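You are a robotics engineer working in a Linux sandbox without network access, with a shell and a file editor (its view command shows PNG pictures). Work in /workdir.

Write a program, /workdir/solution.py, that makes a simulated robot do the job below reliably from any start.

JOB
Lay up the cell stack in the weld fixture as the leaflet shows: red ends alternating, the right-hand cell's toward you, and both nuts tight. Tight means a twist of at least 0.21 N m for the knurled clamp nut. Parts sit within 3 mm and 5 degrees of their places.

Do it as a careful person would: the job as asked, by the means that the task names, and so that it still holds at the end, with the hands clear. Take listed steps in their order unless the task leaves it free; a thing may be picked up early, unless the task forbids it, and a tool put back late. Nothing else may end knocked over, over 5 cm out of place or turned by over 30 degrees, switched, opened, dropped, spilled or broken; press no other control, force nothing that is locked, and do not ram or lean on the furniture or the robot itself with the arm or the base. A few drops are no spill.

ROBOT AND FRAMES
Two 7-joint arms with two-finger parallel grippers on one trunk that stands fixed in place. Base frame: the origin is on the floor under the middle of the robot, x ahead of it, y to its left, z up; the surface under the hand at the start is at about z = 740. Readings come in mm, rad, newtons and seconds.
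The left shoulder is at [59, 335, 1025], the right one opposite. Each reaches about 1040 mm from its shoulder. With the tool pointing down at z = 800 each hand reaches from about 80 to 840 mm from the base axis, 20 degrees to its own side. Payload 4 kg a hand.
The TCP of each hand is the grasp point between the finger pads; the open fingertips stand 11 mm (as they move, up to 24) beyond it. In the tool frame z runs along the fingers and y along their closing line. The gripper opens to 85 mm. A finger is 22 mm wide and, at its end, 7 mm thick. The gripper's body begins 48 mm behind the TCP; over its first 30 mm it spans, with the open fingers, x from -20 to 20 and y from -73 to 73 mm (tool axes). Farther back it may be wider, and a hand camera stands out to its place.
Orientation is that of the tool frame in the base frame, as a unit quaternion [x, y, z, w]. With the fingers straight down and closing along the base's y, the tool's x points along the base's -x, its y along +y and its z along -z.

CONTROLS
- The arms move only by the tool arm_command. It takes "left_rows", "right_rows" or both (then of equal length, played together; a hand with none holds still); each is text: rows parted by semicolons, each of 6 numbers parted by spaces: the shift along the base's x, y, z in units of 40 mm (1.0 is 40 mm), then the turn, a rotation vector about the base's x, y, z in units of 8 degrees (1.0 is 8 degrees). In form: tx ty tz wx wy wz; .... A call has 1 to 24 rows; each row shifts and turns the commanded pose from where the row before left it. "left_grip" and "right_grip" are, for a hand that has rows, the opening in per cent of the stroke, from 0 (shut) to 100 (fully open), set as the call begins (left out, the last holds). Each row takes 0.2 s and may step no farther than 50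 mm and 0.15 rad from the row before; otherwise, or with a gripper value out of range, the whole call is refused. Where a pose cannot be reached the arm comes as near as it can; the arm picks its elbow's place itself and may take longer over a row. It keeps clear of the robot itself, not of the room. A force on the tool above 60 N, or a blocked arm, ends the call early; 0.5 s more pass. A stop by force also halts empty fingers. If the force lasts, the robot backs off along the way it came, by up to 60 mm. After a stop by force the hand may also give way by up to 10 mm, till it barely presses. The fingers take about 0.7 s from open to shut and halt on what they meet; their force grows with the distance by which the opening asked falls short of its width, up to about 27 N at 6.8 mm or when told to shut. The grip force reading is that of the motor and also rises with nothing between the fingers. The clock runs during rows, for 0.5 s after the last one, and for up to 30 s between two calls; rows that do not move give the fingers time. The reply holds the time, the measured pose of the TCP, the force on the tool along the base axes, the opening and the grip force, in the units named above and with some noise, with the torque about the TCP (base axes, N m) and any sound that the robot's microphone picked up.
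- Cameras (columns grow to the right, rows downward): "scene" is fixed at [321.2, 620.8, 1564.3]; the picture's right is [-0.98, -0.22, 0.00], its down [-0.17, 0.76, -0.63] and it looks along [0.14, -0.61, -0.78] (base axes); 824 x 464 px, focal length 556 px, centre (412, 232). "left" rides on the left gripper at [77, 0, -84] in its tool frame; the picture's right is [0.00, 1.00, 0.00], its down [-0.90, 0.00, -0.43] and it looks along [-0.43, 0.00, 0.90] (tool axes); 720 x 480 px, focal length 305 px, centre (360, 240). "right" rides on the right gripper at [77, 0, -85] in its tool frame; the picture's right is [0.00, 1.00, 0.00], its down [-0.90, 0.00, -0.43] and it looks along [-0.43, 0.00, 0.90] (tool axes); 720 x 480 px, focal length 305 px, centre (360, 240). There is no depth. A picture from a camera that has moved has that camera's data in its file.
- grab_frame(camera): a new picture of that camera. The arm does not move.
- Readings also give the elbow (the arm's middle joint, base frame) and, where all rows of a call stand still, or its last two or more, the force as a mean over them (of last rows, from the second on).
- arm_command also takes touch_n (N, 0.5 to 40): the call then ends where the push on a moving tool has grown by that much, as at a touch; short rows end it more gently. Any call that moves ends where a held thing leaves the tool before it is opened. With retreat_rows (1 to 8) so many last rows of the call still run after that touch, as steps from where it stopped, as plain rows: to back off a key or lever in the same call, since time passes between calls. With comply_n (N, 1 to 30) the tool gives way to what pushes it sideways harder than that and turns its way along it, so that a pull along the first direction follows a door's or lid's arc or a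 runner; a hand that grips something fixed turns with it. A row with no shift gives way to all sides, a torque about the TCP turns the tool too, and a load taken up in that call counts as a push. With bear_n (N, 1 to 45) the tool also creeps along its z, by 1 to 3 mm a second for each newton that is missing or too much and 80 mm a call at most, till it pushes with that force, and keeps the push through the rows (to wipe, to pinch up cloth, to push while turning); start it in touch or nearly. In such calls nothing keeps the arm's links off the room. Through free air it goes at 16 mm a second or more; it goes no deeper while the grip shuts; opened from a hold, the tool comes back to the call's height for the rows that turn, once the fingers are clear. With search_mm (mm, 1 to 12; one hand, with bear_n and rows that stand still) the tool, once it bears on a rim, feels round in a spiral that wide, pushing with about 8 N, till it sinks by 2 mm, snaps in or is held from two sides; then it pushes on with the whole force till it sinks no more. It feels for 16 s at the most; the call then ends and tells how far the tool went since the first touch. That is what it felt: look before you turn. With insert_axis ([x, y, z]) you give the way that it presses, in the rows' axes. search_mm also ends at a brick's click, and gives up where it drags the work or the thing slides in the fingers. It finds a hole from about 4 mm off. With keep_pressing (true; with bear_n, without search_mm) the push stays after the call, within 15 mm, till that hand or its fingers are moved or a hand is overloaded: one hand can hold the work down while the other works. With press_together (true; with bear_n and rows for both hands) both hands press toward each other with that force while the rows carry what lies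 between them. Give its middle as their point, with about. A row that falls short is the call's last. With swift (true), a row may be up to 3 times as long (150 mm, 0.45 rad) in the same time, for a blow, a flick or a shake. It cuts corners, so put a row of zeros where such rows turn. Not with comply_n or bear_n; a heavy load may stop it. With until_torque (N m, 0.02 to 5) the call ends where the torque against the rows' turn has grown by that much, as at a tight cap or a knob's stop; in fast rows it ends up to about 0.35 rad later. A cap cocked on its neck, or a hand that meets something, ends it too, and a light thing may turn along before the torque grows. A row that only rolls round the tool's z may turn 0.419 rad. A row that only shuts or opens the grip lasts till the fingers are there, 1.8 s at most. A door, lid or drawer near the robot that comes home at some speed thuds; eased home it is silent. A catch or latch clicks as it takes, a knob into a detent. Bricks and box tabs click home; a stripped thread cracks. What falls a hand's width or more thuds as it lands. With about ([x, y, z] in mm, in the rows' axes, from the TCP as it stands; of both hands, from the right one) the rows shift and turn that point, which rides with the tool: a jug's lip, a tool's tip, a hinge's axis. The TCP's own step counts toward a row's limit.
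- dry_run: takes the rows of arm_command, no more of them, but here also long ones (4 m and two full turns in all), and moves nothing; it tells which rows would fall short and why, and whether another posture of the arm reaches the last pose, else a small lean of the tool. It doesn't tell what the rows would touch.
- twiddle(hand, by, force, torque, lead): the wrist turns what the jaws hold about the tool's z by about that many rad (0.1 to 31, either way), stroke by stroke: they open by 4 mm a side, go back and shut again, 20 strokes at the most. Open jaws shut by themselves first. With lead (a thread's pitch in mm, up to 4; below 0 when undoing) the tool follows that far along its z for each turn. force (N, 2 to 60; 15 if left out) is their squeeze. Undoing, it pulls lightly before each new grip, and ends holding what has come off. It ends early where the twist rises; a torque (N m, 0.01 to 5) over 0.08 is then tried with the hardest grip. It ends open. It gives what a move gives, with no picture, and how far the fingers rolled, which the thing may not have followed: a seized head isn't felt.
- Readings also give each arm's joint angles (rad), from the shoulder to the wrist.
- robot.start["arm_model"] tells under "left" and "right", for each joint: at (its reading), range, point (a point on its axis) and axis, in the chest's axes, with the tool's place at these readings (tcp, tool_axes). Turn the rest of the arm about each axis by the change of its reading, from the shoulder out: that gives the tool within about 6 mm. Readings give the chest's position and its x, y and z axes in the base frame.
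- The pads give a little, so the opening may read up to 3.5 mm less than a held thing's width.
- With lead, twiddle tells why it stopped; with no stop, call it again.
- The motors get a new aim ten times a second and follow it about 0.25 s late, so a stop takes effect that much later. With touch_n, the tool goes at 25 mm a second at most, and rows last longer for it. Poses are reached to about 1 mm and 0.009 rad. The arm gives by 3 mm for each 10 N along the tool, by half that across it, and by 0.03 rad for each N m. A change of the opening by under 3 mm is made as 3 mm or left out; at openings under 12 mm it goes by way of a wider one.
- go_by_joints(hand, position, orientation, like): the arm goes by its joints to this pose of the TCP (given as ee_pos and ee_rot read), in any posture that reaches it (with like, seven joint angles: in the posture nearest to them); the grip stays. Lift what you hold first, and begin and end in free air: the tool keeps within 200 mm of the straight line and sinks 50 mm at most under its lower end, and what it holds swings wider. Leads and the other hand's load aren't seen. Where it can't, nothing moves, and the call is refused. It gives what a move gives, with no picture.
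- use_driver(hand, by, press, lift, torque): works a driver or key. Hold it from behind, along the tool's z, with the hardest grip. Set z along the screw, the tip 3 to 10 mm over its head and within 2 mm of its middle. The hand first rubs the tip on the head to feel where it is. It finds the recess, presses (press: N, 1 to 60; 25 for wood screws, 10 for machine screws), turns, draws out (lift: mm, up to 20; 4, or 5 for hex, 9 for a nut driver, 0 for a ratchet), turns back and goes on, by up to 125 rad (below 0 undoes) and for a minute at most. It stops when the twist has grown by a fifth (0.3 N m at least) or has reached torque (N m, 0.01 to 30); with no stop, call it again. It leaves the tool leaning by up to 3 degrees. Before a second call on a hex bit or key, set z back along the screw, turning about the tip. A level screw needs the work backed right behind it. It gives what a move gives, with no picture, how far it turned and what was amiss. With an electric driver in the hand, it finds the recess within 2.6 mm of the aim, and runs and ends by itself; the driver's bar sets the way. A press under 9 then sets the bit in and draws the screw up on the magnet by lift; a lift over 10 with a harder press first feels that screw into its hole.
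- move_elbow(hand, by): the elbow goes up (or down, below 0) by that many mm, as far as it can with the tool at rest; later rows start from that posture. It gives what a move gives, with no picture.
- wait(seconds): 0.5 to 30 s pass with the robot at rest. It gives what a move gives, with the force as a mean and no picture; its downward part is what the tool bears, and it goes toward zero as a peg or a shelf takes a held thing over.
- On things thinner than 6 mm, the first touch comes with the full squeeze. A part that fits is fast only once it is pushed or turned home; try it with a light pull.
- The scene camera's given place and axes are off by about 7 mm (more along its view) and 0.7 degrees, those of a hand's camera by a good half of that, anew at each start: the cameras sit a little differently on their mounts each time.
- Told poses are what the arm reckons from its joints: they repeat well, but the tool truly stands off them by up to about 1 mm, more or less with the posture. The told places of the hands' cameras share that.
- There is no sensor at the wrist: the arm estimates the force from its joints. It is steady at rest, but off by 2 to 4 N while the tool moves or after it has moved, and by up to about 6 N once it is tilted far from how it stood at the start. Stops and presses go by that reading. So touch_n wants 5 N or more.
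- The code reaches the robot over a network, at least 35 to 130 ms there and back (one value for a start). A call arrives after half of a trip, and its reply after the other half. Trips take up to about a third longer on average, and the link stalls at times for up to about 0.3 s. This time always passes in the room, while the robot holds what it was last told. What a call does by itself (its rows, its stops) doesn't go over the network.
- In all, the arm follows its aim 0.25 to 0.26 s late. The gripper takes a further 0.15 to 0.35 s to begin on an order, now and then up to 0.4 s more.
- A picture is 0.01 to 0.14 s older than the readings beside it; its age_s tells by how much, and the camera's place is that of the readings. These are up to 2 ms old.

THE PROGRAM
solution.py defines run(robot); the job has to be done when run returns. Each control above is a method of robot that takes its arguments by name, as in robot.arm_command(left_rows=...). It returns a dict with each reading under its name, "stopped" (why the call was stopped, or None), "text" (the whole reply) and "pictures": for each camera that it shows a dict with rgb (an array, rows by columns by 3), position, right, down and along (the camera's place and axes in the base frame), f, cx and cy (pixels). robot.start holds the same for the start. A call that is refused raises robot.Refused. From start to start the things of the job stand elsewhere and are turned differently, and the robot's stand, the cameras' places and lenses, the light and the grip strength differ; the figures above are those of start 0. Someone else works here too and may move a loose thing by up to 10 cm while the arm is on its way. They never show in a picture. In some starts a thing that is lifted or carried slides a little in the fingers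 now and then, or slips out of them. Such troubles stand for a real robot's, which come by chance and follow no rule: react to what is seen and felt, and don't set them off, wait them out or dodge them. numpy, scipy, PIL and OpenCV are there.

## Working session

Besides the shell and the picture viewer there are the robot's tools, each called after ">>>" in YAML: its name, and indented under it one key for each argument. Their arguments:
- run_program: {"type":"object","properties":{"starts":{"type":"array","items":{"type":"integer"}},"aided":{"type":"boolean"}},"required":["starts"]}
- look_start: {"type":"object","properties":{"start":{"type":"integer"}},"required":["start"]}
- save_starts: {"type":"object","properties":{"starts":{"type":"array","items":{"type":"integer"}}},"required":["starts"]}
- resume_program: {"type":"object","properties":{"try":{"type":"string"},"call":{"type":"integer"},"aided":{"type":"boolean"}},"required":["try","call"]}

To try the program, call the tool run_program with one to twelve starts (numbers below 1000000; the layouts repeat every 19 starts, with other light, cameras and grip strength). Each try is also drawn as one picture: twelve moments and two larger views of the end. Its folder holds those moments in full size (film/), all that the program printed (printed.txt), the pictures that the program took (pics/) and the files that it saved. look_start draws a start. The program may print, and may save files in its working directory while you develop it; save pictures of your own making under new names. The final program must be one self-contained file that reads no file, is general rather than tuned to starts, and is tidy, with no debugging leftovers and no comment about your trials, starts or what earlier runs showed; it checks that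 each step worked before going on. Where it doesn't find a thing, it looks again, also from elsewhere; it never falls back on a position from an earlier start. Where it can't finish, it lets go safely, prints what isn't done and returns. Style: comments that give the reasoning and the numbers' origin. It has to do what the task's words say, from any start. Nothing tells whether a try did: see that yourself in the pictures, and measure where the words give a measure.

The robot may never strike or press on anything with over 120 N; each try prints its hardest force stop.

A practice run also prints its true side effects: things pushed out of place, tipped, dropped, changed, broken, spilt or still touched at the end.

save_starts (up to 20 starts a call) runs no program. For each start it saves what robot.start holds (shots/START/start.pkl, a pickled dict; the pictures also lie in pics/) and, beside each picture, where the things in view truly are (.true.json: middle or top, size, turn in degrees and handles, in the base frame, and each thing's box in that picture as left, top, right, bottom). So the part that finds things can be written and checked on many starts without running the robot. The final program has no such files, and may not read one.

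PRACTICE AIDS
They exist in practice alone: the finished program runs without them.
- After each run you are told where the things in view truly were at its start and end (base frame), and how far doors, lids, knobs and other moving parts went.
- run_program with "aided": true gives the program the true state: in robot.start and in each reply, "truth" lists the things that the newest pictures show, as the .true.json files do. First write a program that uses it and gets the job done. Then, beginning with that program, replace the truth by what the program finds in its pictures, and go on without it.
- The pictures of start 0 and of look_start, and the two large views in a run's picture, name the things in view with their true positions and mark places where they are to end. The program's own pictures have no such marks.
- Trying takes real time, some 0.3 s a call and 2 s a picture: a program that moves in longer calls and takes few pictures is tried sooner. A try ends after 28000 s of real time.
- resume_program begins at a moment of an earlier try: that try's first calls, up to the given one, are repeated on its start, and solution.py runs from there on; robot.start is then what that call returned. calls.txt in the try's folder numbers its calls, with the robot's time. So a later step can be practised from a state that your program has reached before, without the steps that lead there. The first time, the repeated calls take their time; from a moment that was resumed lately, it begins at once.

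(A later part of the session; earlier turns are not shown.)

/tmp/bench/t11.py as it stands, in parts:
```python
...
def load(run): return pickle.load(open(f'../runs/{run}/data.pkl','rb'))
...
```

```bash
cd /workdir/dev; python3 - <<'E'
import pickle,numpy as np
tape=pickle.load(open('../runs/036_start58/tape.pkl','rb'))
c=0
for i,(n,kw,r) in enumerate(tape):
    if not isinstance(r,dict): continue
    c+= i>0
    if 503<=c<=510: print(c,n,{k:(v if not isinstance(v,str) else v.count(';')+1) for k,v in kw.items()},r['t'],r['right_ee_pos'],np.round(r['right_ee_rot'],2),r['right_wrist_force'],r['right_elbow'],r['stopped'],bool(r.get('pictures')))
    if c in (507,508):
        print([(th['name'][:12],th['centre'],th['tilt']) for th in (r['truth']['things'] if isinstance(r['truth'],dict) else r['truth']) if abs(th['centre'][0]-497)<8])
E
cat p50*.py
```

```text
# ---------------------------------------------------------------- the arms

class Trouble(Exception):
    """A step did not work out as it should."""


class FellShort(Trouble):
    """An arm's joints did not get it to its aim."""


DOWN = pose(pitch=180)
UPPER_ARM, FOREARM, WRIST = 421.0, 314.0, 309.5     # shoulder, elbow, wrist, TCP (from arm_model)
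ARM = UPPER_ARM + FOREARM - 15                      # the elbow is never quite straight
OPEN = 85.0
CLEAR_Z = BENCH_Z + 150     # 20 mm over the studs and the finished stack
# The last joint turns the tool through 350 degrees from the forearm's line. The elbow swings
# outward more readily than inward, which puts the middle of that a little under a half turn.
MID_TURN = 167.5
# A hand rests out of the other's way and higher than the leaflet, with its upper arm well off the
# vertical, where the shoulder could flip. The joint angles are those with the elbow straight up.
REST, REST_JOINTS = (450, 480, 1080, 0, 0, 90), [-0.35, 0.25, 0.0, 1.45, 0.0, 1.44, 1.92]


def stance(numbers):
    """A tool pose from its place, its lean (a level rotation vector) and its turn, in degrees."""
    return nudge([*numbers[:5], 0]) @ pose(yaw=numbers[5]) @ DOWN


class Hand:
    """One arm. Its aim is kept in the frame of its own camera's pictures, so that what is seen
    can be commanded directly, whatever the told poses are off by."""

    def __init__(self, robot, side):
        self.robot, self.side = robot, side
        self.sign = 1 if side == 'left' else -1
        self.shoulder = np.array([59, 335 * self.sign, 1025.0])
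        self.rest = stance(np.multiply(REST, (1, self.sign) * 3))
        self.errors = np.zeros(12)          # see View.correct
        self.told_error = np.zeros(3)
        self.far_x = math.inf               # it crosses the bench no farther out than this
        self.load = self.hold = None        # the thing it holds, and the tool's pose in that thing's frame
        self.held_width = 0.0
        self.note(robot.start)
        self.aim = self.tool

    def note(self, reply):
        self.reply = reply
        self.width = reply[self.side + '_width']
        self.joints = np.degrees(reply[self.side + '_joint angles'])
        self.force = np.array(reply[self.side + '_wrist_force'], float)  # dbg

    def call(self, control, **arguments):
        """Runs one of the robot's controls that move the arm."""
        try:
            self.note(control(**arguments))
        except self.robot.Refused as refusal:
            raise Trouble('a move of the %s arm was refused: %s' % (self.side, refusal))

    @property
    def tool(self):
        """The measured pose of the TCP."""
        T = pose(self.reply[self.side + '_ee_pos'] + self.told_error)
        T[:3, :3] = Rotation.from_quat(self.reply[self.side + '_ee_rot']).as_matrix()
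        return T

    def numbers(self, T, near=None):
        """The inverse of stance, with the turn counted near a given one, or else so that the last
        joint is within its range. The forearm points some 30 degrees inward as a rule."""
        axis = np.cross(-Z, T[:3, 2])
        lean = axis / max(norm(axis), 1e-9) * math.degrees(math.atan2(norm(axis), -T[2, 2]))
        near = self.sign * (self.turn(T) - 30) if near is None else near
        return np.array([*T[:3, 3], *lean[:2], near + wrap(yaw_of(nudge([0, 0, 0, *-lean]) @ T) - near)])

    @property
    def stand(self):
        """The numbers of the aim, with the turn counted as the last joint is wound now."""
        return self.numbers(self.aim, self.sign * (150 - self.joints[6]))

    def slack(self, T, mass=0.0):
        """By how many mm a tool pose is within the arm's length and, with a load of so many kg,
        within its strength: the shoulder stalls at a moment of about 3500 kg mm, toward which the
        arm's own 4.2 kg count at the wrist (three quarters) and at the TCP."""
        tool = T[:3, 3] - self.shoulder
        wrist = tool - WRIST * T[:3, 2]
        moment = 3.13 * norm(wrist[:2]) + (1.04 + mass) * norm(tool[:2])
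        return min(ARM - norm(wrist), (3400 - moment) / 4.2)

    def turn(self, T):
        """The tool's turn from the forearm as seen along the tool, with the elbow straight up."""
        wrist = T[:3, 3] - WRIST * T[:3, 2] - self.shoulder
        way, far = unit(wrist), norm(wrist)
        along = (UPPER_ARM ** 2 - FOREARM ** 2 + far ** 2) / (2 * far)
        elbow = along * way + math.sqrt(max(UPPER_ARM ** 2 - along ** 2, 0)) * unit(Z - way * way[2])
        x, y, _ = (wrist - elbow) @ T[:3, :3]
        return MID_TURN + wrap(self.sign * math.degrees(math.atan2(-y, -x)) - MID_TURN)

    def turn_left(self, T):
        """About how many degrees the last joint is from the nearer end of its range."""
        return MID_TURN - abs(self.turn(T) - MID_TURN)

    def in_reach(self, T, about, mass=0.0, most=60):
        """The pose leant about a point, wrist toward the shoulder, till the arm is long enough."""
        axis = unit(np.cross(T[:3, 2], about - self.shoulder))
        for lean in range(most + 1):
            leant = nudge([*about, *axis * lean]) @ shifted(T, -about)
            if self.slack(leant, mass) >= 0:
                break
        return leant

    def aloft(self, T):
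        """The pose over T at which the fingers and their load clear all that is on the bench."""
        bulk = solids([(make_gripper(round(self.width)), np.eye(4))] + ([(self.load.kind, inv(self.hold))] if self.load else []))
        for _ in range(3):
            T = shifted(T, max(0, CLEAR_Z - bounds(moved(bulk, T))[0][:, 2].min()) * Z)
            T = self.in_reach(T, T[:3, 3], self.load.kind.mass if self.load else 0)
        return T

    def path(self, goals, pace):
        """Poses, one for each row, from the aim through goals given as numbers. A leg starts and
        ends gently; a row is at most pace mm long, and turns by a fifth as many degrees."""
        poses = [self.aim]
        for a, b in zip([self.stand, *goals], goals):
            length = max(norm(b[:3] - a[:3]), 5 * norm(b[3:] - a[3:])) / pace
            count = math.ceil(length) + (2 if length > 1.3 else 1)
            steps = np.minimum(np.minimum(np.arange(count), np.arange(count)[::-1]) + 1, 2)
            poses += [stance(a + (b - a) * share) for share in np.cumsum(steps) / steps.sum()]
        return poses

    @staticmethod
    def rows(poses):
        return ';'.join(' '.join('%.6f' % n for n in (*(b[:3, 3] - a[:3, 3]) / 40, *turn_of(b @ inv(a)) / 8))
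                        for a, b in zip(poses, poses[1:]))

    def command(self, poses, width=None, **options):
        """Plays the poses as rows. Tells whether they ran to their end."""
        if width is not None:
            options[self.side + '_grip'] = float(np.clip(100 * width / OPEN, 0, 100))
        for i in range(0, len(poses) - 1, 24):
            part = poses[i:i + 25]
            self.call(self.robot.arm_command, **{self.side + '_rows': self.rows(part)}, **options)
            self.aim = part[-1]
            if self.reply['stopped']:
                self.aim = self.tool
            if self.load and self.lost_load():
                raise Trouble('the %s slipped out of the fingers' % self.load.kind.name)
            if self.reply['stopped']:
                return False
        return True

    def lost_load(self):
        return self.width < self.held_width - 2

    def follow(self, poses, width=None):
        """Goes through free air, and checks that it got there."""
        if not self.command(poses, width):
            raise Trouble('the %s arm was stopped: %s' % (self.side, self.reply['stopped']))
        miss = inv(self.aim) @ self.tool
        if norm(miss[:3, 3]) > 8 or norm(turn_of(miss)) > 3:
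            log('  SHORT', self.side, self.numbers(self.aim), show(miss), self.joints)  # dbg
            self.aim = self.tool
            raise FellShort('the %s arm fell short of its aim' % self.side)

    def line(self, goal, pace):
        """The path to a pose close by, turning the short way round."""
        return self.path([self.numbers(goal, self.stand[5])], pace)

    def move(self, goal, pace=30.0, width=None):
        self.follow(self.line(goal, pace), width)

    def feel(self, goal, force=7.0, pace=4.0):
        """Goes slowly toward a pose, and tells whether it touched something on the way."""
        return not self.command(self.line(goal, pace), touch_n=force)

    def cross(self, goal, width):
        """Goes to over a pose at a clear height. A long way or turn keeps off the leaflet."""
        ends = self.stand, self.numbers(self.aloft(goal), self.numbers(goal)[5])
        long = norm((ends[1] - ends[0])[[0, 1, 5]] * (1, 1, 2)) > 120
        way = [np.r_[self.far_x, end[1:]] for end in ends if long and end[0] > self.far_x]
        self.follow([self.aim] + [self.aloft(T) for T in self.path([*way, ends[1]], 33.0)[1:]], width)

    def travel(self, goal, width=None):
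        """Goes up, across and down to a pose; the fingers change their opening up there."""
        change = self.numbers(goal, self.stand[5]) - self.stand
        if width is None and norm(change[:2]) < 10 and norm(change[3:]) < 10:
            self.move(goal)
            return
        if norm(self.aloft(self.aim) - self.aim) > 1:
            self.move(self.aloft(self.aim))
        if self.twisted and not self.load:
            self.untwist()
        try:
            self.cross(goal, width)
        except FellShort:
            self.untwist()
            self.cross(goal, width)
        if norm(self.aim - goal) > 1:
            self.move(goal)

    @property
    def twisted(self):
        """Whether the shoulder or the wrist has flipped over, which leaves it little range."""
        return np.abs(self.joints[[0, 2]]).max() > 100 or abs(self.joints[4]) > 150 or self.joints[5] < 0

    def untwist(self):
        """Goes to rest by the joints, if there is a way. That may sag by 50 mm, so it starts from high up."""
        log('  UNTWIST', self.side, self.joints, self.stand, self.load.kind.name if self.load else '')  # dbg
        with contextlib.suppress(FellShort):
            self.move(self.aloft(shifted(self.aim, max(REST[2] - self.aim[2, 3], 0) * Z)))
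        if self.aloft(shifted(self.aim, -50 * Z))[2, 3] < self.aim[2, 3] - 49:
            with contextlib.suppress(Trouble):
                self.call(self.robot.go_by_joints, hand=self.side, position=self.rest[:3, 3].tolist(), like=REST_JOINTS,
                          orientation=Rotation.from_matrix(self.rest[:3, :3]).as_quat().tolist())
                self.aim = self.tool
        log('  untwisted', self.joints, self.stand)  # dbg

    def grip(self, width):
        self.command([self.aim] * 2, width)

    def allows(self, goals):
        """Asks the robot whether its joints can follow a way through these poses."""
        poses = self.path([self.numbers(goal) for goal in goals], 400.0)
        with contextlib.suppress(self.robot.Refused):       # a way that is too long to be asked about
            return 'fall short' not in self.robot.dry_run(**{self.side + '_rows': self.rows(poses[:25])})['text']
        return True

    def picture(self):
        view = View(self.robot.grab_frame(camera=self.side)['pictures'][self.side], self.width, self.errors)
        self.told_error = self.told_error + view.tool[:3, 3] - self.tool[:3, 3]
        self.aim = view.tool
        if self.load:
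            self.load.pose = view.tool @ inv(self.hold)
        return view

    def overlooking(self, target, height, yaw, lean=0.0):
        """A pose from which the camera, so many mm above a point, has it in the open part of its
        picture, between the fingers and the near edge."""
        T = pose(yaw=yaw) @ pose(pitch=-lean) @ DOWN
        sight = T[:3, :3] @ MOUNT[:3, :3] @ (0, -0.2, 1)
        T = shifted(T, target + sight * height / sight[2] - T[:3, :3] @ MOUNT[:3, 3])
        return self.aloft(self.in_reach(T, target))Traceback (most recent call last):
  File "<stdin>", line 7, in <module>
KeyError: 't'
```

```bash
cd /workdir/dev; python3 - <<'E'
import pickle,numpy as np
tape=pickle.load(open('../runs/036_start58/tape.pkl','rb'))
c=0
for i,(n,kw,r) in enumerate(tape):
    if not isinstance(r,dict): continue
    c+= i>0
    if 503<=c<=510 and 't' in r: print(c,n,{k:(v if not isinstance(v,str) else v.count(';')+1) for k,v in kw.items()},r['t'],r['right_ee_pos'],np.round(r['right_ee_rot'],2),r['right_wrist_force'],r['right_elbow'],r['stopped'],bool(r.get('pictures')))
    if c in (507,508):
        print([(th['name'][:12],th['centre'],th['tilt']) for th in (r['truth']['things'] if isinstance(r['truth'],dict) else r['truth']) if abs(th['centre'][0]-497)<8])
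E
```

```text
504 arm_command {'right_rows': 2} 919.0 [292.7, -64.6, 803.1] [-0.    0.95  0.   -0.3 ] [-0.4, 1.6, 0.4] [371.1, -243.0, 1295.0] None False
505 arm_command {'right_rows': 12, 'touch_n': 7.0} 922.1 [293.1, -64.2, 766.4] [-0.    0.95 -0.   -0.3 ] [-1.9, 1.4, 5.5] [388.9, -235.2, 1269.0] None False
506 arm_command {'right_rows': 1, 'right_grip': 44.705882352941174} 923.7 [293.1, -64.3, 766.5] [-0.    0.95 -0.   -0.3 ] [-2.1, 1.9, 1.2] [389.0, -234.9, 1270.1] None False
507 arm_command {'right_rows': 5} 925.3 [307.1, -64.5, 765.0] [-0.    0.95 -0.   -0.3 ] [-5.9, -0.1, 1.5] [392.3, -236.0, 1265.0] None False
[('prismatic ce', [498.0, -80.0, 801.0], 0), ('prismatic ce', [498.0, -110.0, 801.0], 0), ('prismatic ce', [496.0, -50.0, 801.0], 0), ('prismatic ce', [496.0, -20.0, 801.0], 0), ('pressure pla', [496.0, -1.0, 796.0], 0), ('pressure pla', [497.0, -128.0, 796.0], 0), ('insulating s', [498.0, -65.0, 794.0], 0), ('insulating s', [497.0, -35.0, 794.0], 0), ('insulating s', [497.0, -95.0, 794.0], 0), ('busbar carri', [497.0, -65.0, 858.0], 0)]
508 arm_command {'right_rows': 8} 927.5 [310.1, -64.1, 916.0] [-0.    0.95  0.   -0.3 ] [-0.7, -0.5, 0.8] [326.0, -269.1, 1344.9] None False
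[('prismatic ce', [498.0, -80.0, 801.0], 0), ('prismatic ce', [498.0, -110.0, 801.0], 0), ('prismatic ce', [496.0, -50.0, 801.0], 0), ('prismatic ce', [496.0, -20.0, 801.0], 0), ('pressure pla', [496.0, -1.0, 796.0], 0), ('pressure pla', [497.0, -128.0, 796.0], 0), ('insulating s', [498.0, -65.0, 799.0], 3), ('insulating s', [497.0, -35.0, 794.0], 0), ('insulating s', [497.0, -95.0, 794.0], 0), ('busbar carri', [497.0, -65.0, 858.0], 0)]
509 arm_command {'right_rows': 24, 'right_grip': 100.0} 933.0 [287.3, -85.0, 934.4] [ 0.95  0.28 -0.12 -0.09] [-1.1, 0.4, -0.4] [166.0, -253.9, 1425.0] None False
510 arm_command {'right_rows': 21, 'right_grip': 100.0} 937.8 [266.6, -103.6, 951.4] [-0.67  0.74  0.06  0.07] [-0.4, 0.3, 1.6] [71.0, -325.0, 1445.0] None False
```

```bash
cd /workdir/dev; cat p70*.py | head -c 29000
```

```text
# ---------------------------------------------------------------- the leaflet's steps

class Place:
    """Where a thing belongs. entry: how far it slides down its guides; thread: how far it is
    screwed down after that."""

    def __init__(self, name, kind, at, entry, yaw=0, thread=0.0):
        self.name, self.kind, self.pose, self.entry, self.thread = name, kind, pose(at, yaw), entry, thread
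        self.move = None        # the move that has filled it
        self.doubts = 0         # how often a thing was found not to sit right in it

    def seats(self, T):
        """All the poses in which the thing sits right, with the fixture at T."""
        return [T @ self.pose @ pose(yaw=turn) for turn in range(0, 360, self.kind.period or 90)]

    def guides(self, thing, fixture):
        """Whether a thing is in this place's guides, however far down."""
        miss = min((inv(T) @ thing.pose for T in self.seats(fixture)), key=lambda miss: norm(turn_of(miss)))
        return (norm(carry(miss, self.kind.height * Z)[:2]) < 4 and -3 < miss[2, 3] < self.entry + self.thread
                and (norm(turn_of(miss)) if self.kind.period else tilt_of(miss)) < 6)


CARRIER_Z, TERMINAL_Z, NUT_Z = FLOOR + 91, FLOOR + 94.8, FLOOR + 99.5


def make_steps():
    """The leaflet's steps 2 to 6. The robot stands on the fixture's -x side, so the right-hand
    cell is the one at -y, and its red end is toward the robot at a turn of 180 degrees."""
    sides = (('left', 1), ('right', -1))
    sheets = [Place('middle separator', SEPARATOR, (0, 0, FLOOR), COMB_TOP - FLOOR)]
    sheets += [Place(side + ' separator', SEPARATOR, (0, a * PITCH, FLOOR), COMB_TOP - FLOOR) for side, a in sides]
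    sheets += [Place(side + ' plate', PLATE, (0, a * PLATE_Y, FLOOR), COMB_TOP - FLOOR) for side, a in sides]
    # The cells that have to be turned round go first, while the separators can still give way.
    cells = [Place('cell %d from the right' % (n + 1), CELL, (0, (n - 1.5) * PITCH, FLOOR), PLATE.height, 180 * (1 - n % 2))
             for n in (2, 0, 1, 3)]
    carrier = [Place('carrier', CARRIER, (0, 0, CARRIER_Z), STUD_TOP - CARRIER_Z)]
    nuts = [Place(side + ' nut', NUT, (0, a * STUD_Y, NUT_Z), 3, thread=STUD_TOP - 3 - NUT_Z) for side, a in sides]
    bars = [Place('far %s bridge' % side, BRIDGE, (TERMINAL_X, a * PITCH, TERMINAL_Z), 5) for side, a in sides]
    bars += [Place('near bridge', BRIDGE, (-TERMINAL_X, 0, TERMINAL_Z), 5),
             Place('black lug', BLACK_LUG, (-TERMINAL_X, 1.5 * PITCH, TERMINAL_Z), 5),
             Place('red lug', RED_LUG, (-TERMINAL_X, -1.5 * PITCH, TERMINAL_Z), 5)]
    return sheets, cells, carrier, nuts, bars


# ---------------------------------------------------------------- ways to hold a thing

PICK_PLAY, PUT_PLAY = 14.0, 8.0


def opening(width, play):
    """Openings under 12 mm are reached by way of a wider one, so none is used."""
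    return min(max(14.0, width + play), OPEN)


class Grasp:
    """A way to hold a thing. side is a pose on its surface, with z pointing out of it: the fingers
    close along its y and reach `depth` mm past it. lean tips the wrist toward the camera's side.
    use: 'place' if the thing can go into its place so, 'lift' if it can only be taken elsewhere
    or handed over, 'raise' if it can only be tipped upright."""

    def __init__(self, kind, side, width, depth, lean, cost, use, sink=0.0):
        self.kind, self.side, self.width, self.depth, self.lean = kind, side, width, depth, lean
        self.cost, self.use = cost, use
        self.sink = sink            # how much deeper the fingers feel for what is behind a thin edge
        self.frame = side @ pose((0, 0, -depth / 2))
        # The fingers are 22 mm wide, so with a lean it is their corner that reaches the depth.
        sine, cosine = abs(math.sin(math.radians(lean))), math.cos(math.radians(lean))
        beyond = max(0, depth / 2 - 11 * sine) / max(cosine, 1e-6)
        aside = math.copysign(max(0, 11 - depth / max(2 * sine, 1e-6)), lean)
        self.pose = self.frame @ pose(pitch=-lean) @ DOWN @ pose((-aside, 0, beyond - fingertip(width)))
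        self.out = self.pose[:3, :3].T @ side[:3, 2]        # away from the thing, in the tool frame
        self.way = [pose(self.out * (depth + 8)), np.eye(4)]
        self.pick, self.span = self.pose, width             # the same while the thing still lies

    def squared(self, hold):
        """The pads square a thing up, so of the tool's pose on it only the place and the pitch
        in their plane are left open."""
        T = inv(self.frame) @ hold
        return self.frame @ pose((T[0, 3], 0, T[2, 3]), pitch=math.degrees(math.atan2(-T[0, 2], -T[2, 2]))) @ DOWN

    def slanted(self, roll):
        """The same for a sheet that leans too far for the fingers to get in line with it. They
        straddle its rim at an angle, and it swings into line between them as it is lifted."""
        cosine, across = math.cos(math.radians(roll)), self.depth * math.tan(math.radians(roll))
        grasp = copy.copy(self)
        grasp.pick = self.side @ pose(roll=roll) @ pose(-across / 2 * Y) @ inv(self.side) @ self.pose
        grasp.span, grasp.cost = abs(across) + self.width / cosine, self.cost + 1 + (roll / 30) ** 2
        return grasp

    def hooked(self, sign):
        """The same for a thing that only just fits between the fingers: tilted by 10 degrees, one
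        finger comes down beside it and pushes it along, while the other is lowered behind it."""
        tip = np.array([0, sign * OPEN / 2, fingertip(OPEN)])
        tilted = pose(tip, roll=10 * sign) @ pose(-tip)
        grasp = copy.copy(self)
        grasp.way = [shifted(tilted, self.out * (self.depth + 8) + 4 * sign * Y), shifted(tilted, 4 * sign * Y),
                     shifted(tilted, -sign * Y), pose(-4 * sign * Y)]
        return grasp


def top_grasps(kind, sides, depths, best_lean, x=0.0, leans=range(-48, 49, 6)):
    """From above. sides: the turn of the fingers, and the thing's width there. A bridge's block
    is held well enough across its corners to be taken out of a tight spot, and so is a cell near one end."""
    return [Grasp(kind, pose((x, 0, kind.height), yaw), width, depth, lean,
                  abs(lean - best_lean) / 12 + (lean / 25) ** 4 + depths.index(depth) + abs(x) / 20 + 3 * askew,
                  'lift' if askew or abs(x) * kind.mass > 25 else 'place')
            for yaw, width in sides for askew in [kind is BRIDGE and yaw % 90 > 0] for depth in depths for lean in leans]


def rim_grasps(kind, width, depth, leans=range(-45, 46, 15)):
    """By its faces, anywhere round the rim of a sheet or a cell."""
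    half = kind.boxes[0][1][0]
    grasps = [grasp for x in (-60, -32, 32, 60) for grasp in top_grasps(kind, ((0, width), (180, width)), (depth,), 0, x, leans)]
    sides = [(pose((x, 0, 0), roll=180), x) for x in (-60, -32, 0, 32, 60)]
    sides += [(pose((a * half, 0, kind.height / 2 + z), pitch=90 * a), half) for a in (-1, 1) for z in (-24, 0, 24)]
    return grasps + [Grasp(kind, side @ pose(yaw=yaw), width, depth, lean, abs(x) / 20 + (lean / 40) ** 2, 'lift')
                     for side, x in sides for yaw in (0, 180) for lean in leans]


def slanted_grasps(kind, width):
    return [grasp.slanted(a * roll) for grasp in rim_grasps(kind, width, 14, (-15, 0, 15)) for a in (-1, 1) for roll in (20, 35, 50)]


def edge_grasps(kind, width, thickness):
    """Across a sheet that lies on its face, with the fingertips 1.5 mm short of what it lies on,
    or, where it lies hollow, past it."""
    grasps = []
    for a, x, yaw, lean in itertools.product((-1, 1), range(-48, 49, 16), (0, 180), range(-30, 31, 10)):
        side = pose((x, a * thickness / 2, kind.height / 2), roll=-90 * a) @ pose(yaw=yaw)
        cost = 2 + abs(x) / 25
        grasps.append(Grasp(kind, side, width, thickness - 1.5, lean, cost + abs(lean) / 4, 'lift', 6 * (thickness < 5)))
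        grasps += [Grasp(kind, side, width, thickness + abs(lean) / 3, lean, cost + abs(lean) / 20, 'lift')] * (lean != 0)
        # Where one edge is propped up, the tool stays more upright, so as not to dig in at the other.
        for roll in (-24, -14, 14, 24) * (abs(lean) < 25):
            sine, cosine = math.sin(math.radians(abs(roll))), math.cos(math.radians(roll))
            high = width * sine + thickness * cosine
            grasps.append(Grasp(kind, side @ pose(-thickness / 2 * Z, roll=roll) @ pose(high / 2 * Z),
                                width * cosine + thickness * sine, high - 1.5, lean, cost + 2 + abs(lean) / 10, 'lift', 3))
    return [one for grasp in grasps for one in ([grasp] if grasp.width < OPEN - 4 else map(grasp.hooked, (-1, 1)))]


def terminal_grasps():
    """A lying cell is too wide for the hand, but a terminal stands out by 3 mm, which is enough to
    raise it by. The fingers' corners come to its middle, where it can swing between them."""
    return [Grasp(CELL, pose((a * TERMINAL_X, 0, 94.2), yaw), 20, 2.2, lean, (90 - abs(lean)) / 15, 'raise', 2.5)
            for a in (-1, 1) for yaw in (90, 270) for lean in (-88, -75, -60, -45, 45, 60, 75, 88)]


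ROUND = range(0, 360, 30)
GRASPS = {SEPARATOR: top_grasps(SEPARATOR, ((0, 3), (180, 3)), (22,), 18),
          PLATE: top_grasps(PLATE, ((0, 8), (180, 8)), (19.5, 11.5), 18),
          CELL: top_grasps(CELL, ((0, 26), (180, 26)), (14,), 12),
          CARRIER: top_grasps(CARRIER, ((90, 22), (270, 22)), (14,), 0),
          NUT: top_grasps(NUT, [(yaw, 30) for yaw in ROUND], (11.5,), 0),
          BRIDGE: top_grasps(BRIDGE, [(yaw, norm(np.abs(pose(yaw=yaw)[:2, 1]) @ (24, 16))) for yaw in ROUND], (12.5,), 0),
          RED_LUG: top_grasps(RED_LUG, [(yaw, 15.5) for yaw in ROUND], (14.7,), 0),
          BLACK_LUG: top_grasps(BLACK_LUG, [(yaw, 15.5) for yaw in ROUND], (14.7,), 0)}
# Further ones for things that have fallen.
RESCUES = {SEPARATOR: rim_grasps(SEPARATOR, 3, 18) + slanted_grasps(SEPARATOR, 3) + edge_grasps(SEPARATOR, 80, 3),
           PLATE: rim_grasps(PLATE, 8, 18) + slanted_grasps(PLATE, 8) + edge_grasps(PLATE, 84, 8),
           CELL: rim_grasps(CELL, 26, 26) + terminal_grasps(),
           BRIDGE: [Grasp(BRIDGE, pose(yaw=yaw, roll=180), 24 if yaw % 180 else 52, 12, lean, 0, 'lift')
                    for yaw in range(0, 360, 90) for lean in range(-60, 61, 12)],
           # The pads touch a nut's rim only along one line, so it is their corners that are set on that.
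           NUT: [Grasp(NUT, pose(6 * Z, yaw, roll=180) @ pose(3 * np.sign(lean) * X), 30, 7.5, lean, 0, 'lift')
                 for yaw in ROUND for lean in range(-54, 55, 12)]}


def strain(hand, T, kind):
    """A cost for coming near the end of the arm's reach or of its last joint's range."""
    slack = hand.slack(T, kind.mass)
    left = hand.turn_left(T) if slack >= 0 else -90
    if left < -10:
        return math.inf
    return max(0, 2 - slack / 20) + max(0, 2 - left / 8) + hand.turn(T) / 600


def clearance(poses, widths, obstacles):
    """The least room that the gripper has at these poses and openings; none if it is in the bench."""
    boxes = solids([(make_gripper(width), T) for T in poses for width in widths])
    return gap(boxes, obstacles, 10.0) if bounds(boxes)[0][:, 2].min() > BENCH_Z - 1 else 0


def crowding(room):
    return math.inf if room < 1.0 else max(0, 8 - room) / 3


def pick_pose(hand, grasp, T):
    """A far thing may be taken a little askew; the fingers square it up as they shut."""
    return hand.in_reach(T @ grasp.pick, carry(T, grasp.frame[:3, 3]), grasp.kind.mass, 8)


def pick_costs(hands, bench, thing, obstacles):
    """What it costs to take up a thing, for each hand and grasp that can."""
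    kind, T, costs = thing.kind, thing.pose, {}
    for hand, grasp in itertools.product(hands, GRASPS[kind] + RESCUES.get(kind, []) * thing.fallen):
        tool = T @ grasp.pick
        if tool[2, 2] > (0.1 if grasp.pick is grasp.pose else -0.7) or hand.slack(tool, kind.mass) < -45:
            continue
        tool = pick_pose(hand, grasp, T)
        cost = grasp.cost + strain(hand, tool, kind) + norm(turn_of(inv(tool) @ T @ grasp.pick))
        cost += 3 * bench.snags_at(tool)
        widths = grasp.width, opening(grasp.span, PICK_PLAY)
        room = clearance([tool], widths, obstacles) if cost < math.inf else 0
        if thing.fallen and room >= 1:
            way = [tool @ step for step in grasp.way]
            above = [shifted(way[0], z * Z) for z in range(0, 140, 20)]
            room = min(room, clearance(way + above, widths[1:], obstacles), 4 * clearance(above, widths[1:], solids([(kind, T)])))
            cost += 4 * (1 + tool[2, 2]) ** 2
        if room >= 1:
            costs[hand, grasp] = cost + crowding(room)
    return costs


def put_costs(holds, T, entry, obstacles, short=0.0):
    """The same for setting a thing down at T, or letting it go so many mm short of that."""
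    costs = {}
    for hand, grasp in holds:
        tool = T @ grasp.pose
        cost = strain(hand, shifted(tool, (entry + 15) * Z), grasp.kind) if tool[2, 2] < -0.4 else math.inf
        if cost < math.inf:
            cost += crowding(clearance([shifted(tool, short * Z)], (grasp.width, opening(grasp.width, PUT_PLAY)), obstacles))
        if cost < math.inf:
            costs[hand, grasp] = cost
    return costs


def place_costs(holds, place, fixture, obstacles):
    """For each hand and grasp: (the cost of filling a place, the thing's pose there)."""
    # A nut is spun down about the tool's axis, and the wrist needs room to turn.
    holds = [(hand, grasp) for hand, grasp in holds if grasp.use == 'place' and not (place.kind is NUT and grasp.lean)]
    ways = {}
    for T in place.seats(shifted(fixture, place.thread * Z)):
        for (hand, grasp), cost in put_costs(holds, T, place.entry, obstacles, 20 * (place.kind is CELL)).items():
            if place.kind is NUT:
                cost += (170 - hand.turn_left(T @ grasp.pose)) / 40
            ways.setdefault((hand, grasp), []).append((cost, T))
    return ways


# ---------------------------------------------------------------- ways to move a thing

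class Move:
    """A hand takes a thing from its origin to a goal: its place, a free spot, or, with relay,
    the other hand, which then takes it to its place."""

    def __init__(self, cost, hand, grasp, thing, goal, place=None, relay=False, swing=0.0):
        self.cost, self.hand, self.grasp, self.thing, self.swing = cost, hand, grasp, thing, swing
        self.goal, self.place, self.relay, self.rescue = goal, place, relay, thing.fallen
        self.origin = thing.pose        # where it is put down if the move can't be finished


AWKWARD = 8.5       # an easy move costs 1 to 5


class Planner:
    """The moves that there are for one thing, as the bench stands."""

    def __init__(self, hands, bench, thing, shift=None):
        self.hands, self.bench, self.kind = hands, bench, thing.kind
        self.thing = thing if shift is None else Thing(thing.kind, shifted(thing.pose, shift))      # as it would lie after a push
        self.fixture = bench.of(FIXTURE)[0].pose
        self.obstacles = solids(bench.others(thing))
        self.picks = pick_costs(hands, bench, self.thing, self.obstacles) if thing.loose else {}
        self.lifts = {hold: cost for hold, cost in self.picks.items() if hold[1].use != 'raise'}

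    def is_free(self, place):
        """Whether no other thing has fallen into a place or across the way to it."""
        way = solids([(self.kind, shifted(place.seats(self.fixture)[0], z * Z)) for z in (0, place.entry)])
        return all(gap(way, solids([(thing.kind, thing.pose)])) > 0
                   for thing in self.bench.things if thing.fallen and thing is not self.thing)

    def direct(self, place):
        """To its place in one go, with no more turning on the way than is needed. The nearest
        things go first, so that none is carried over the others."""
        far = norm(self.thing.pose[:2, 3] - carry(self.fixture, place.pose[:3, 3])[:2]) / 200
        return [Move(self.picks[hand, grasp] + cost + far + abs(turn) / 150, hand, grasp, self.thing, T, place)
                for (hand, grasp), ways in place_costs(self.picks, place, self.fixture, self.obstacles).items() if self.is_free(place)
                for cost, T in ways for turn in [hand.numbers(T @ grasp.pose)[5] - hand.numbers(self.thing.pose @ grasp.pick)[5]]]

    def arrivals(self, place):
        """The moves that would have brought it to a place in whose guides it is already."""
        holds = list(itertools.product(self.hands, GRASPS[self.kind]))
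        return [Move(grasp.cost + cost, hand, grasp, self.thing, T, place)
                for (hand, grasp), ways in place_costs(holds, place, self.fixture, self.obstacles).items() for cost, T in ways]

    def indirect(self, place):
        return self.staging(place) + (self.rolling() + self.raising() + self.relays(place) if self.thing.fallen else [])

    def free_spots(self, rest):
        """Poses on bare mat with room round them, those nearest to the fixture's front first."""
        low, high = bounds(solids([(self.kind, rest)]))
        low, high = low.min(0) - 12, high.max(0) + 12
        foot = np.array(list(itertools.product(np.arange(low[0], high[0] + 4, 5), np.arange(low[1], high[1] + 4, 5), [0])))
        places = carry(self.fixture, list(itertools.product(range(-300, 61, 20), range(-400, 501, 20), [0])))
        places = places[np.argsort(np.linalg.norm(places - carry(self.fixture, (-190, 0, 0)), axis=1))]
        yaws = range(0, 360 if tilt_of(self.thing.pose) > 8 else self.kind.period or 90, 90)
        bare = np.array([self.bench.is_bare(places[:, None] + carry(pose(yaw=yaw), foot)).all(1) for yaw in yaws])
        for i, j in zip(*np.nonzero(bare.T)):
            T = pose(places[i], yaws[j]) @ rest
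            if gap(solids([(self.kind, T)]), self.obstacles) > 20:
                yield T

    def staging(self, place):
        """Upright onto a free spot, from which it can go to its place. Sheets don't stand by themselves."""
        finals = place_costs(list(itertools.product(self.hands, GRASPS[self.kind])), place, self.fixture, self.obstacles)
        moves, spots = [], 0
        for T in itertools.islice(self.free_spots(np.eye(4)), 200 * bool(self.lifts and finals and self.kind not in SHEETS)):
            puts = put_costs(self.lifts, T, 0, self.obstacles)
            again = pick_costs(self.hands, self.bench, Thing(self.kind, T), self.obstacles) if puts else {}
            rest = min((again[hold] + cost for hold in again for cost, _ in finals.get(hold, ())), default=None)
            if rest is not None:
                moves += [Move(self.picks[hold] + cost + rest, *hold, self.thing, T) for hold, cost in puts.items()]
                spots += 1
                if spots == 12:
                    break
        return moves

    def rolling(self):
        """A bridge or a nut that lies on its back is first set on its side, with its top toward a hand."""
        moves, half = [], {BRIDGE: 12, NUT: 14.65}.get(self.kind)
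        if not half or tilt_of(self.thing.pose) < 110:
            return moves
        for side in (pose(half * Z, pitch=90), pose(half * Z, pitch=-90)):
            for T in itertools.islice(self.free_spots(side), 8):
                again = pick_costs(self.hands, self.bench, Thing(self.kind, T), self.obstacles)
                rest = min((cost for (_, grasp), cost in again.items() if grasp.use == 'place'), default=math.inf)
                for hand, grasp in self.lifts if rest < math.inf else ():
                    # A nut can be set down at any turn: that at which the fingers are level.
                    goal = T @ pose(yaw=-yaw_of(grasp.side) * (self.kind is NUT))
                    moves += [Move(self.lifts[hand, grasp] + cost + rest + abs(abs(grasp.lean) - 45) / 10, hand, grasp, self.thing, goal)
                              for cost in put_costs([(hand, grasp)], goal, 0, self.obstacles).values()]
        return moves

    def raising(self):
        """A lying cell is tipped up about the lower edge of its foot."""
        moves = []
        for (hand, grasp), cost in self.picks.items():
            arc = rising(self.thing.pose) if grasp.use == 'raise' else ()
            if not arc or gap(solids([(CELL, T) for T in arc[3:]]), self.obstacles) < -2:
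                continue
            for swing in np.linspace(0, grasp.lean, 4):
                tools = swung(arc, grasp.pose, swing)
                tools.append(shifted(tools[-1], 30 * Z))
                more = max(strain(hand, T, CELL) for T in tools) + crowding(clearance(tools, (34,), self.obstacles))
                if more < math.inf:
                    moves.append(Move(cost + more + 3 + abs(swing) / 30, hand, grasp, self.thing, arc[-1], swing=swing))
        return moves

    def takings(self, taker, place):
        """The second halves of a hand-over, best first."""
        grasps = [grasp for grasp in GRASPS[self.kind] + RESCUES[self.kind]
                  if grasp.pick is grasp.pose and grasp.lean in (-30, -15, 0, 12, 15, 24, 30)]
        moves = [Move(cost + grasp.cost, taker, grasp, self.thing, T, place) for (_, grasp), ways
                 in place_costs([(taker, grasp) for grasp in grasps], place, self.fixture, self.obstacles).items()
                 for cost, T in [min(ways, key=lambda way: way[0])]]
        return sorted(moves, key=lambda move: move.cost)

    def meetings(self, giver, hold, width, takings):
        """(cost, the thing's pose, taking) for handing it over above the fixture. Both tools lean
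        alike, each with its wrist on its own side."""
        found, grip = [], solids([(make_gripper(w), hold @ pose((0, 0, -z))) for w, z in ((width, 0), (OPEN, 0), (OPEN, 40))])
        for taking in takings:
            grasp = taking.grasp
            room = gap(solids([(make_gripper(grasp.width + 20), grasp.pose @ pose((0, 0, -z))) for z in (0, 30)]), grip, 15)
            a, b = hold[:3, 2], grasp.pose[:3, 2]
            if room < 4 or a @ b > 0.7:
                continue
            left, up = unit(b - a) * giver.sign, -unit(a + b + 1e-3 * np.cross(a, X))
            up = unit(up - left * (up @ left))
            level = np.eye(4)
            level[:3, :3] = np.cross(left, up), left, up
            for yaw, pitch in itertools.product((0, -25, 25), (0, -20, -40)):
                T = pose((self.fixture[0, 3] - 30, 0, CLEAR_Z + 90), yaw, pitch) @ level @ pose(-self.kind.height / 2 * Z)
                cost = strain(giver, T @ hold, self.kind) + strain(taking.hand, T @ grasp.pose, self.kind)
                if cost < math.inf:
                    found.append((cost + taking.cost + (15 - room) / 5 + (abs(yaw) + abs(pitch + 20)) / 40, T, taking))
        return sorted(found, key=lambda one: one[0])

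    def relays(self, place):
        """To the other hand, which can take it as it has to be held for its place."""
        moves = []
        for giver, taker in (self.hands, self.hands[::-1]) if self.kind in (*SHEETS, CELL) and self.is_free(place) else ():
            grasps = sorted((grasp for hand, grasp in self.lifts if hand is giver), key=lambda grasp: self.picks[giver, grasp])
            takings = self.takings(taker, place) if grasps else []
            for grasp in grasps[:12]:
                moves += [Move(self.picks[giver, grasp] + cost + 2, giver, grasp, self.thing, T, place, relay=True)
                          for cost, T, _ in self.meetings(giver, grasp.pose, grasp.width, takings)[:1]]
        return moves

    def refuge(self, hand, grasp, otherwise):
        """Where it can be put down from a grasp: in a free slot of its rack, or on the mat any way up."""
        slots = [thing.pose @ pose((0, y, RACK_FLOOR), yaw) for thing in self.bench.things if thing.kind in RACKS
                 for y, _, kind in thing.kind.slots if kind is self.kind for yaw in (0, 180)]
        turns = dict.fromkeys((a * pitch, a * roll) for pitch, roll in self.kind.rests for a in (1, -1))
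        rests = [shifted(on_mat(self.kind, pose(pitch=pitch, roll=roll)), -BENCH_Z * Z) for pitch, roll in turns]
        for T in itertools.chain(slots, *[itertools.islice(self.free_spots(rest), 24) for rest in rests]):
            if gap(solids([(self.kind, T)]), self.obstacles) > -1 and put_costs([(hand, grasp)], T, 30, self.obstacles):
                return T
        return otherwise

    def clearing(self):
        """Out of a tight spot in which it can't be held as it should be, to be taken anew."""
        holds = sorted(self.lifts, key=self.lifts.get)[:6 * self.thing.fallen]
        return [Move(self.lifts[hold], *hold, self.thing, T) for hold in holds for T in [self.refuge(*hold, None)] if T is not None]

    def pushers(self, frame, far):
        """(cost, hand, opening, first and last tool pose, downward force) for pushing it so far along
        a frame's x. The fingers' narrow sides push, as low as they can; for a wide thing they are apart."""
        bulk = solids([(self.kind, self.thing.pose)])
        low, high = bounds(moved(bulk, inv(frame)))
        width, behind = 45 * (high[:, 1].max() - low[:, 1].min() > 70), low[:, 0].min() - 18
        for hand, turn, lean in itertools.product(self.hands, (0, 180), (0, 20, -20)):
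            for z, back in itertools.product(np.arange(max(BENCH_Z + 2 + abs(lean) / 5 - frame[2, 3], -26), 1, 6), (0, 20)):
                tools = [poking(hand, frame @ pose((x, 0, z), turn, lean), width)
                         for x in np.linspace(behind - back, behind + far + 7, 3 + far // 20)]
                above = [shifted(tools[0], up * Z) for up in range(0, 140, 20)]
                cost = abs(lean) / 20 + 3 * self.bench.snags_at(tools[0]) + max(strain(hand, tools[n], NUT) for n in (0, -1))
                if cost < math.inf and min(clearance(above, (width,), bulk), clearance(tools + above, (width,), self.obstacles)) > 2:
                    yield cost, hand, width, tools[0], tools[-1], 0
                    break

    def draggers(self, frame, far):
        """The same for sliding a thing along under the shut fingertips. It has to lie face up, and
        not slope down that way, or they would slide off. If it sinks on the way, they follow."""
        bulk, face = solids([(self.kind, self.thing.pose)]), self.thing.pose[:3, 1] * np.sign(self.thing.pose[2, 1])
        if self.kind not in (*SHEETS, CELL) or face[2] < 0.65 or face @ frame[:3, 0] > 0.15:
            return
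        flat = bounds(bulk)[0][:, 2].min() + 2 * self.kind.boxes[0][1][1] + 2 - frame[2, 3]
        for hand, turn, lean in itertools.product(self.hands, range(0, 360, 90), (0, 20, -20)):
            tools = [poking(hand, frame @ pose((x, 0, z), turn, lean), 0)
                     for x, z in ((0, 30), (0, 90), (0, 15), (far / 2, flat + 15), (far, flat + 4), (far, 30))]
            cost = 3 + abs(lean) / 10 + 3 * self.bench.snags_at(tools[0]) + max(strain(hand, tools[n], NUT) for n in (0, -1))
            if cost < math.inf and min(clearance(tools[:1], (0,), bulk), clearance(tools, (0,), self.obstacles)) > 2:
                yield cost, hand, 0, tools[0], tools[-1], 12 + 10 * self.kind.mass

    def pushes(self):
        """Pushes toward the open mat and to where the fingers have room, best first. What lies
        high up is pushed only till it juts out."""
        middle, bulk = self.thing.middle, solids([(self.kind, self.thing.pose)])
        foot, touch = bounds(bulk)[0][:, 2].min(), min(gap(bulk, self.obstacles), 0) - 2.5
        rest = shifted(self.thing.pose, -np.r_[middle[:2], foot])
        spots = np.array([carry(T, (0, 0, self.kind.height / 2)) for T in self.free_spots(rest)]).reshape(-1, 3)
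        found = []
        for yaw in [*range(0, 360, 15 if self.kind in SMALL else 45), *yaw_of(self.thing.pose) + np.arange(0, 360, 90)]:
            frame, blocked = pose(middle, yaw), False
            for far in range(40, 41 if foot > BENCH_Z + 30 else 201, 40):
                blocked = min(gap(moved(bulk, pose(frame[:3, 0] * (far - n) + 1.5 * Z)), self.obstacles) for n in (0, 25)) < touch
                if blocked and far > 40:
                    break
                left = np.linalg.norm((spots - carry(frame, (far, 0, 0)))[:, :2], axis=1).min(initial=400)
                ways, after = [*self.pushers(frame, far), *self.draggers(frame, far)], 20
                if ways and not blocked:
                    there = Planner(self.hands, self.bench, self.thing, frame[:3, 0] * far)
                    after = min([after, *there.lifts.values(), *(move.cost for move in there.raising())])
                found += [(cost + left / 30 + after / 3 + far * (1 + 3 * max(frame[0, 0], 0)) / 200 + 3 * blocked, *push)
                          for cost, *push in ways]
                if blocked:
                    break
        return sorted(found, key=lambda one: one[0])

    def way_out(self, grasp):
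        """A first step, straight up or toward the hand, aft
```

```bash
cd /workdir/dev; cat p70*.py | tail -c +29001; grep -n "def make_gripper" -A22 p30*.py
```

```text
er which the thing can rise freely."""
        T = self.thing.pose
        steps = [50 * unit(Z + share * (T @ grasp.side)[:3, 2]) for share in (0, 0.5, 2)]
        return max(steps, key=lambda step: min(-1, gap(solids([(self.kind, shifted(T, by)) for by in (
            step / 4, step / 2, step, step + 30 * Z, step + 60 * Z)]), self.obstacles)))


def poking(hand, T, width):
    """The tool's pose with its fingertips at T, leaning as far as the arm's length needs."""
    return hand.in_reach(T @ DOWN @ pose(-fingertip(width) * Z), T[:3, 3], most=40)


def rising(T):
    """The poses of a lying cell as it is tipped upright, or none if its foot's edge isn't level."""
    edge = min(carry(T, [(0, y, 0) for y in (-13, 13)]), key=lambda point: point[2])
    if abs(T[2, 0]) > 0.1 or not 30 < tilt_of(T) < 100:
        return []
    turn = unit(np.cross(T[:3, 2], Z)) * tilt_of(T)
    return [nudge([*edge, *turn * share]) @ shifted(T, -edge) for share in np.linspace(0, 1, 16)]


def swung(arc, hold, swing):
    """The tool's poses along an arc, on which its lean is lessened by so many degrees about the
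    fingers' corners. It bears down a little, so that the cell's foot stays on the mat."""
    corner = np.array([math.copysign(11, swing), 0, fingertip(20)])
    return [shifted(T @ hold @ pose(corner, pitch=swing * n / (len(arc) - 1)) @ pose(-corner), -min(n / 2, 1.5) * Z)
            for n, T in enumerate(arc)]


def hemmed_in(hands, bench, fixture, places):
    """The low things that will be much harder to get at, if at all, once the stack stands beside them."""
    stack = [(place.kind, place.seats(fixture)[0]) for place in places if place.kind in (PLATE, CELL, CARRIER)]
    for thing in [thing for kind in SMALL for thing in bench.loose(kind)]:
        now = bench.others(thing)
        later = stack + [(kind, T) for kind, T in now if kind not in (*SHEETS, CELL, CARRIER)]
        costs = [min(pick_costs(hands, bench, thing, solids(some)).values(), default=99) for some in (now, later)]
        log("  hemmed?", thing.kind.name, costs) if costs[1] > 4 else 0  # dbg
        if costs[1] > min(costs[0] + 2.5, 98):
            yield thing
262:def make_gripper(width):
263-    """The fingers with the gripper's body, the camera and the wrist."""
264-    shape = make_fingers(width)
265-    shape.solid((-55, -45, -130), (45, 45, -80))
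266-    shape.solid((60, -25, -125), (102, 25, -80))
267-    shape.solid((-55, -55, -310), (88, 55, -125))
268-    return shape
269-
270-
271-def make_open_pads():
272-    """The edges of the open fingers that show their place to the hand's own camera."""
273-    shape = Shape(1.0)
274-    for a in (-1, 1):
275-        shape.edge((-11, a * 42.55, -24), (-11, a * 42.55, 8), -a * Y, -a * Y)
276-        shape.edge((-8, a * 42.55, 11), (8, a * 42.55, 11), -a * Y, -a * Y)
277-        shape.edge((11, a * 43.9, -26.5), (11, a * 48.8, -26.5), X, X)
278-        for y in (43.9, 48.8):
279-            shape.edge((11, a * y, -26.5), (11, a * y, 7), X, X)
280-    return shape
```

```bash
cd /workdir/dev; grep -n "INJECT drop black" ../runs/036_start57/log.txt; grep -v "  held\|anchor\|TRUTH gauge\|in hand\|not allowed\|  new" ../runs/036_start57/log.txt | awk '/INJECT drop black/{f=1} f' | cut -c1-230 | head -40
```

```text
375:[709 1643s] INJECT drop black pole lug 4 14
[709 1643s] INJECT drop black pole lug 4 14
[711 1645s]    !! arm_command None ['heard: thud']
[712 1647s] TROUBLE the black pole lug slipped out of the fingers
[721 1668s]   sighting black pole lug [523.66  -3.79 740.  ] 0.4 (499.29 83.65 760.67 | 178.79 0.24 31.70) TRUTH (array([1.63, 0.58, 1.43]), 180, 122.0)
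[730 1712s]   sighting black pole lug [499.37  83.42 740.  ] 0.45 (499.30 83.75 760.70 | 178.13 0.00 32.35) TRUTH (array([1.51, 0.56, 1.39]), 180, 122.0)
[732 1742s] red lug   right cost 3.2 place side [  0   0  22   0   0 -30] w 16 depth 14.7 lean 0 (393.82 17.66 739.86 | -0.07 0.07 33.95) -> (541.37 -160.27 848.80 | 0.00 0.00 0.03)
[734 1747s]   inspect True (0.34 -0.30 -0.00 | -0.02 -0.00 -0.81)
[737 1750s]   hover [0.74 0.69] 0.92 (-0.08 -0.17 0.03 | -0.02 -0.00 0.02) (394.30 17.41 739.89 | -0.11 0.06 33.16)
[740 1754s]   gripped 15.7 23.3 [-2.6  0.7  0.6] (0.03 -0.49 -0.38 | 0.33 -0.10 -0.16)
[750 1766s]   fed False short 0 (0.42 -0.51 0.39 | -0.20 -0.22 0.22) [-3.2 -0.9  5.7]
[757 1773s]   seated [0.73 0.73] 0.68 (1.11 -0.68 0.06 | 0.06 -0.28 1.64) [0.73 0.73]
[759 1786s] SHOVE black pole lug left 7.0 0 0 [533.09  83.44 765.94  -0.    -0.     0.  ] [486.09  83.44 765.94  -0.    -0.     0.  ]
[763 1798s]   shoved None [486.09  83.44 765.94   0.    -0.     0.  ] [-1.3 -1.   1. ]
[765 1802s] TROUBLE the black pole lug had to be pushed from where it lay
[774 1824s]   sighting black pole lug [452.76  83.98 740.  ] 0.44 (463.74 86.93 760.58 | -179.03 -0.14 179.65) TRUTH (array([1.29, 0.26, 1.52]), 180, 90.0)
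[776 1857s] SHOVE black pole lug right 7.2 0 0 [471.77  56.64 765.94  -0.    -0.   -75.  ] [459.61 102.04 765.94  -0.    -0.   -75.  ]
[780 1870s]   shoved None [459.61 102.04 765.94  -0.    -0.   -75.  ] [-0.3  0.5  1. ]
[782 1874s] TROUBLE the black pole lug had to be pushed from where it lay
[792 1898s]   sighting black pole lug [450.99 131.07 740.  ] 0.46 (454.76 122.28 760.53 | 179.75 -0.09 14.95) TRUTH (array([ 1.21, -0.23,  1.57]), 180, 105.0)
[793 1898s] SHOVE black pole lug left 7.0 0 0 [487.07 122.23 765.94  -0.    -0.     0.  ] [440.07 122.23 765.94  -0.    -0.     0.  ]
[797 1934s]   shoved None [440.07 122.23 765.94   0.    -0.     0.  ] [-1.  -1.9  2.6]
[799 1938s] TROUBLE the black pole lug had to be pushed from where it lay
[808 1960s]   sighting black pole lug [408.55 121.87 740.  ] 0.45 (418.27 123.46 760.67 | -179.69 -0.12 -179.81) TRUTH []
[809 1960s] SHOVE black pole lug left 7.0 0 0 [448.3  123.4  765.94  -0.    -0.     0.  ] [401.3  123.4  765.94  -0.    -0.     0.  ]
[813 1999s]   shoved None [401.3  123.4  765.94   0.    -0.     0.  ] [ 1.2 -2.6  0. ]
[815 2003s] TROUBLE the black pole lug had to be pushed from where it lay
[824 2025s]   sighting black pole lug [371.25 123.45 740.  ] 0.31 (379.04 125.74 758.39 | 175.25 12.22 88.39) TRUTH (array([-0.89,  0.63,  3.42]), 180, 90.0)
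[825 2025s] SHOVE black pole lug left 7.2 0 0 [380.23 155.45 765.94   0.    -0.    89.39] [379.73 108.46 765.94   0.    -0.    89.39]
[829 2066s]   shoved None [379.73 108.46 765.94   0.    -0.    89.39] [-0.3 -1.7  1.1]
[831 2070s] TROUBLE the black pole lug had to be pushed from where it lay
[840 2089s]   sighting black pole lug [379.42  75.63 740.  ] 0.46 (377.08 87.01 760.60 | 179.14 0.34 -1.27) TRUTH []
[841 2089s] SHOVE black pole lug left 7.1 0 0 [377.64 115.51 765.94   0.    -0.    88.74] [376.6   68.52 765.94   0.    -0.    88.74]
[845 2131s]   shoved None [376.6   68.52 765.94   0.    -0.    88.74] [-0.1 -0.9 -0.2]
[847 2135s] TROUBLE the black pole lug had to be pushed from where it lay
[856 2154s]   sighting black pole lug [375.75  39.94 740.  ] 0.46 (376.92 47.37 760.50 | -179.67 -0.70 178.45) TRUTH (array([ 1.21, -0.31,  1.59]), 180, 88.0)
[857 2154s] SHOVE black pole lug left 7.2 0 0 [377.56  75.86 765.94   0.    -0.    88.46] [376.29  28.88 765.94   0.    -0.    88.46]
[861 2195s]   shoved None [376.29  28.88 765.94   0.    -0.    88.46] [ 0.6 -1.5  1.6]
[863 2199s] TROUBLE the black pole lug had to be pushed from where it lay
[872 2218s]   sighting black pole lug [375.77  -0.41 740.  ] 0.46 (375.67 7.18 760.44 | -178.73 -0.27 178.67) TRUTH (array([1.39, 0.07, 1.66]), 180, 89.0)
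[873 2218s] SHOVE black pole lug left 7.2 0 0 [375.61  35.95 765.94   0.    -0.    90.  ] [375.61 -11.05 765.94   0.    -0.    90.  ]
```

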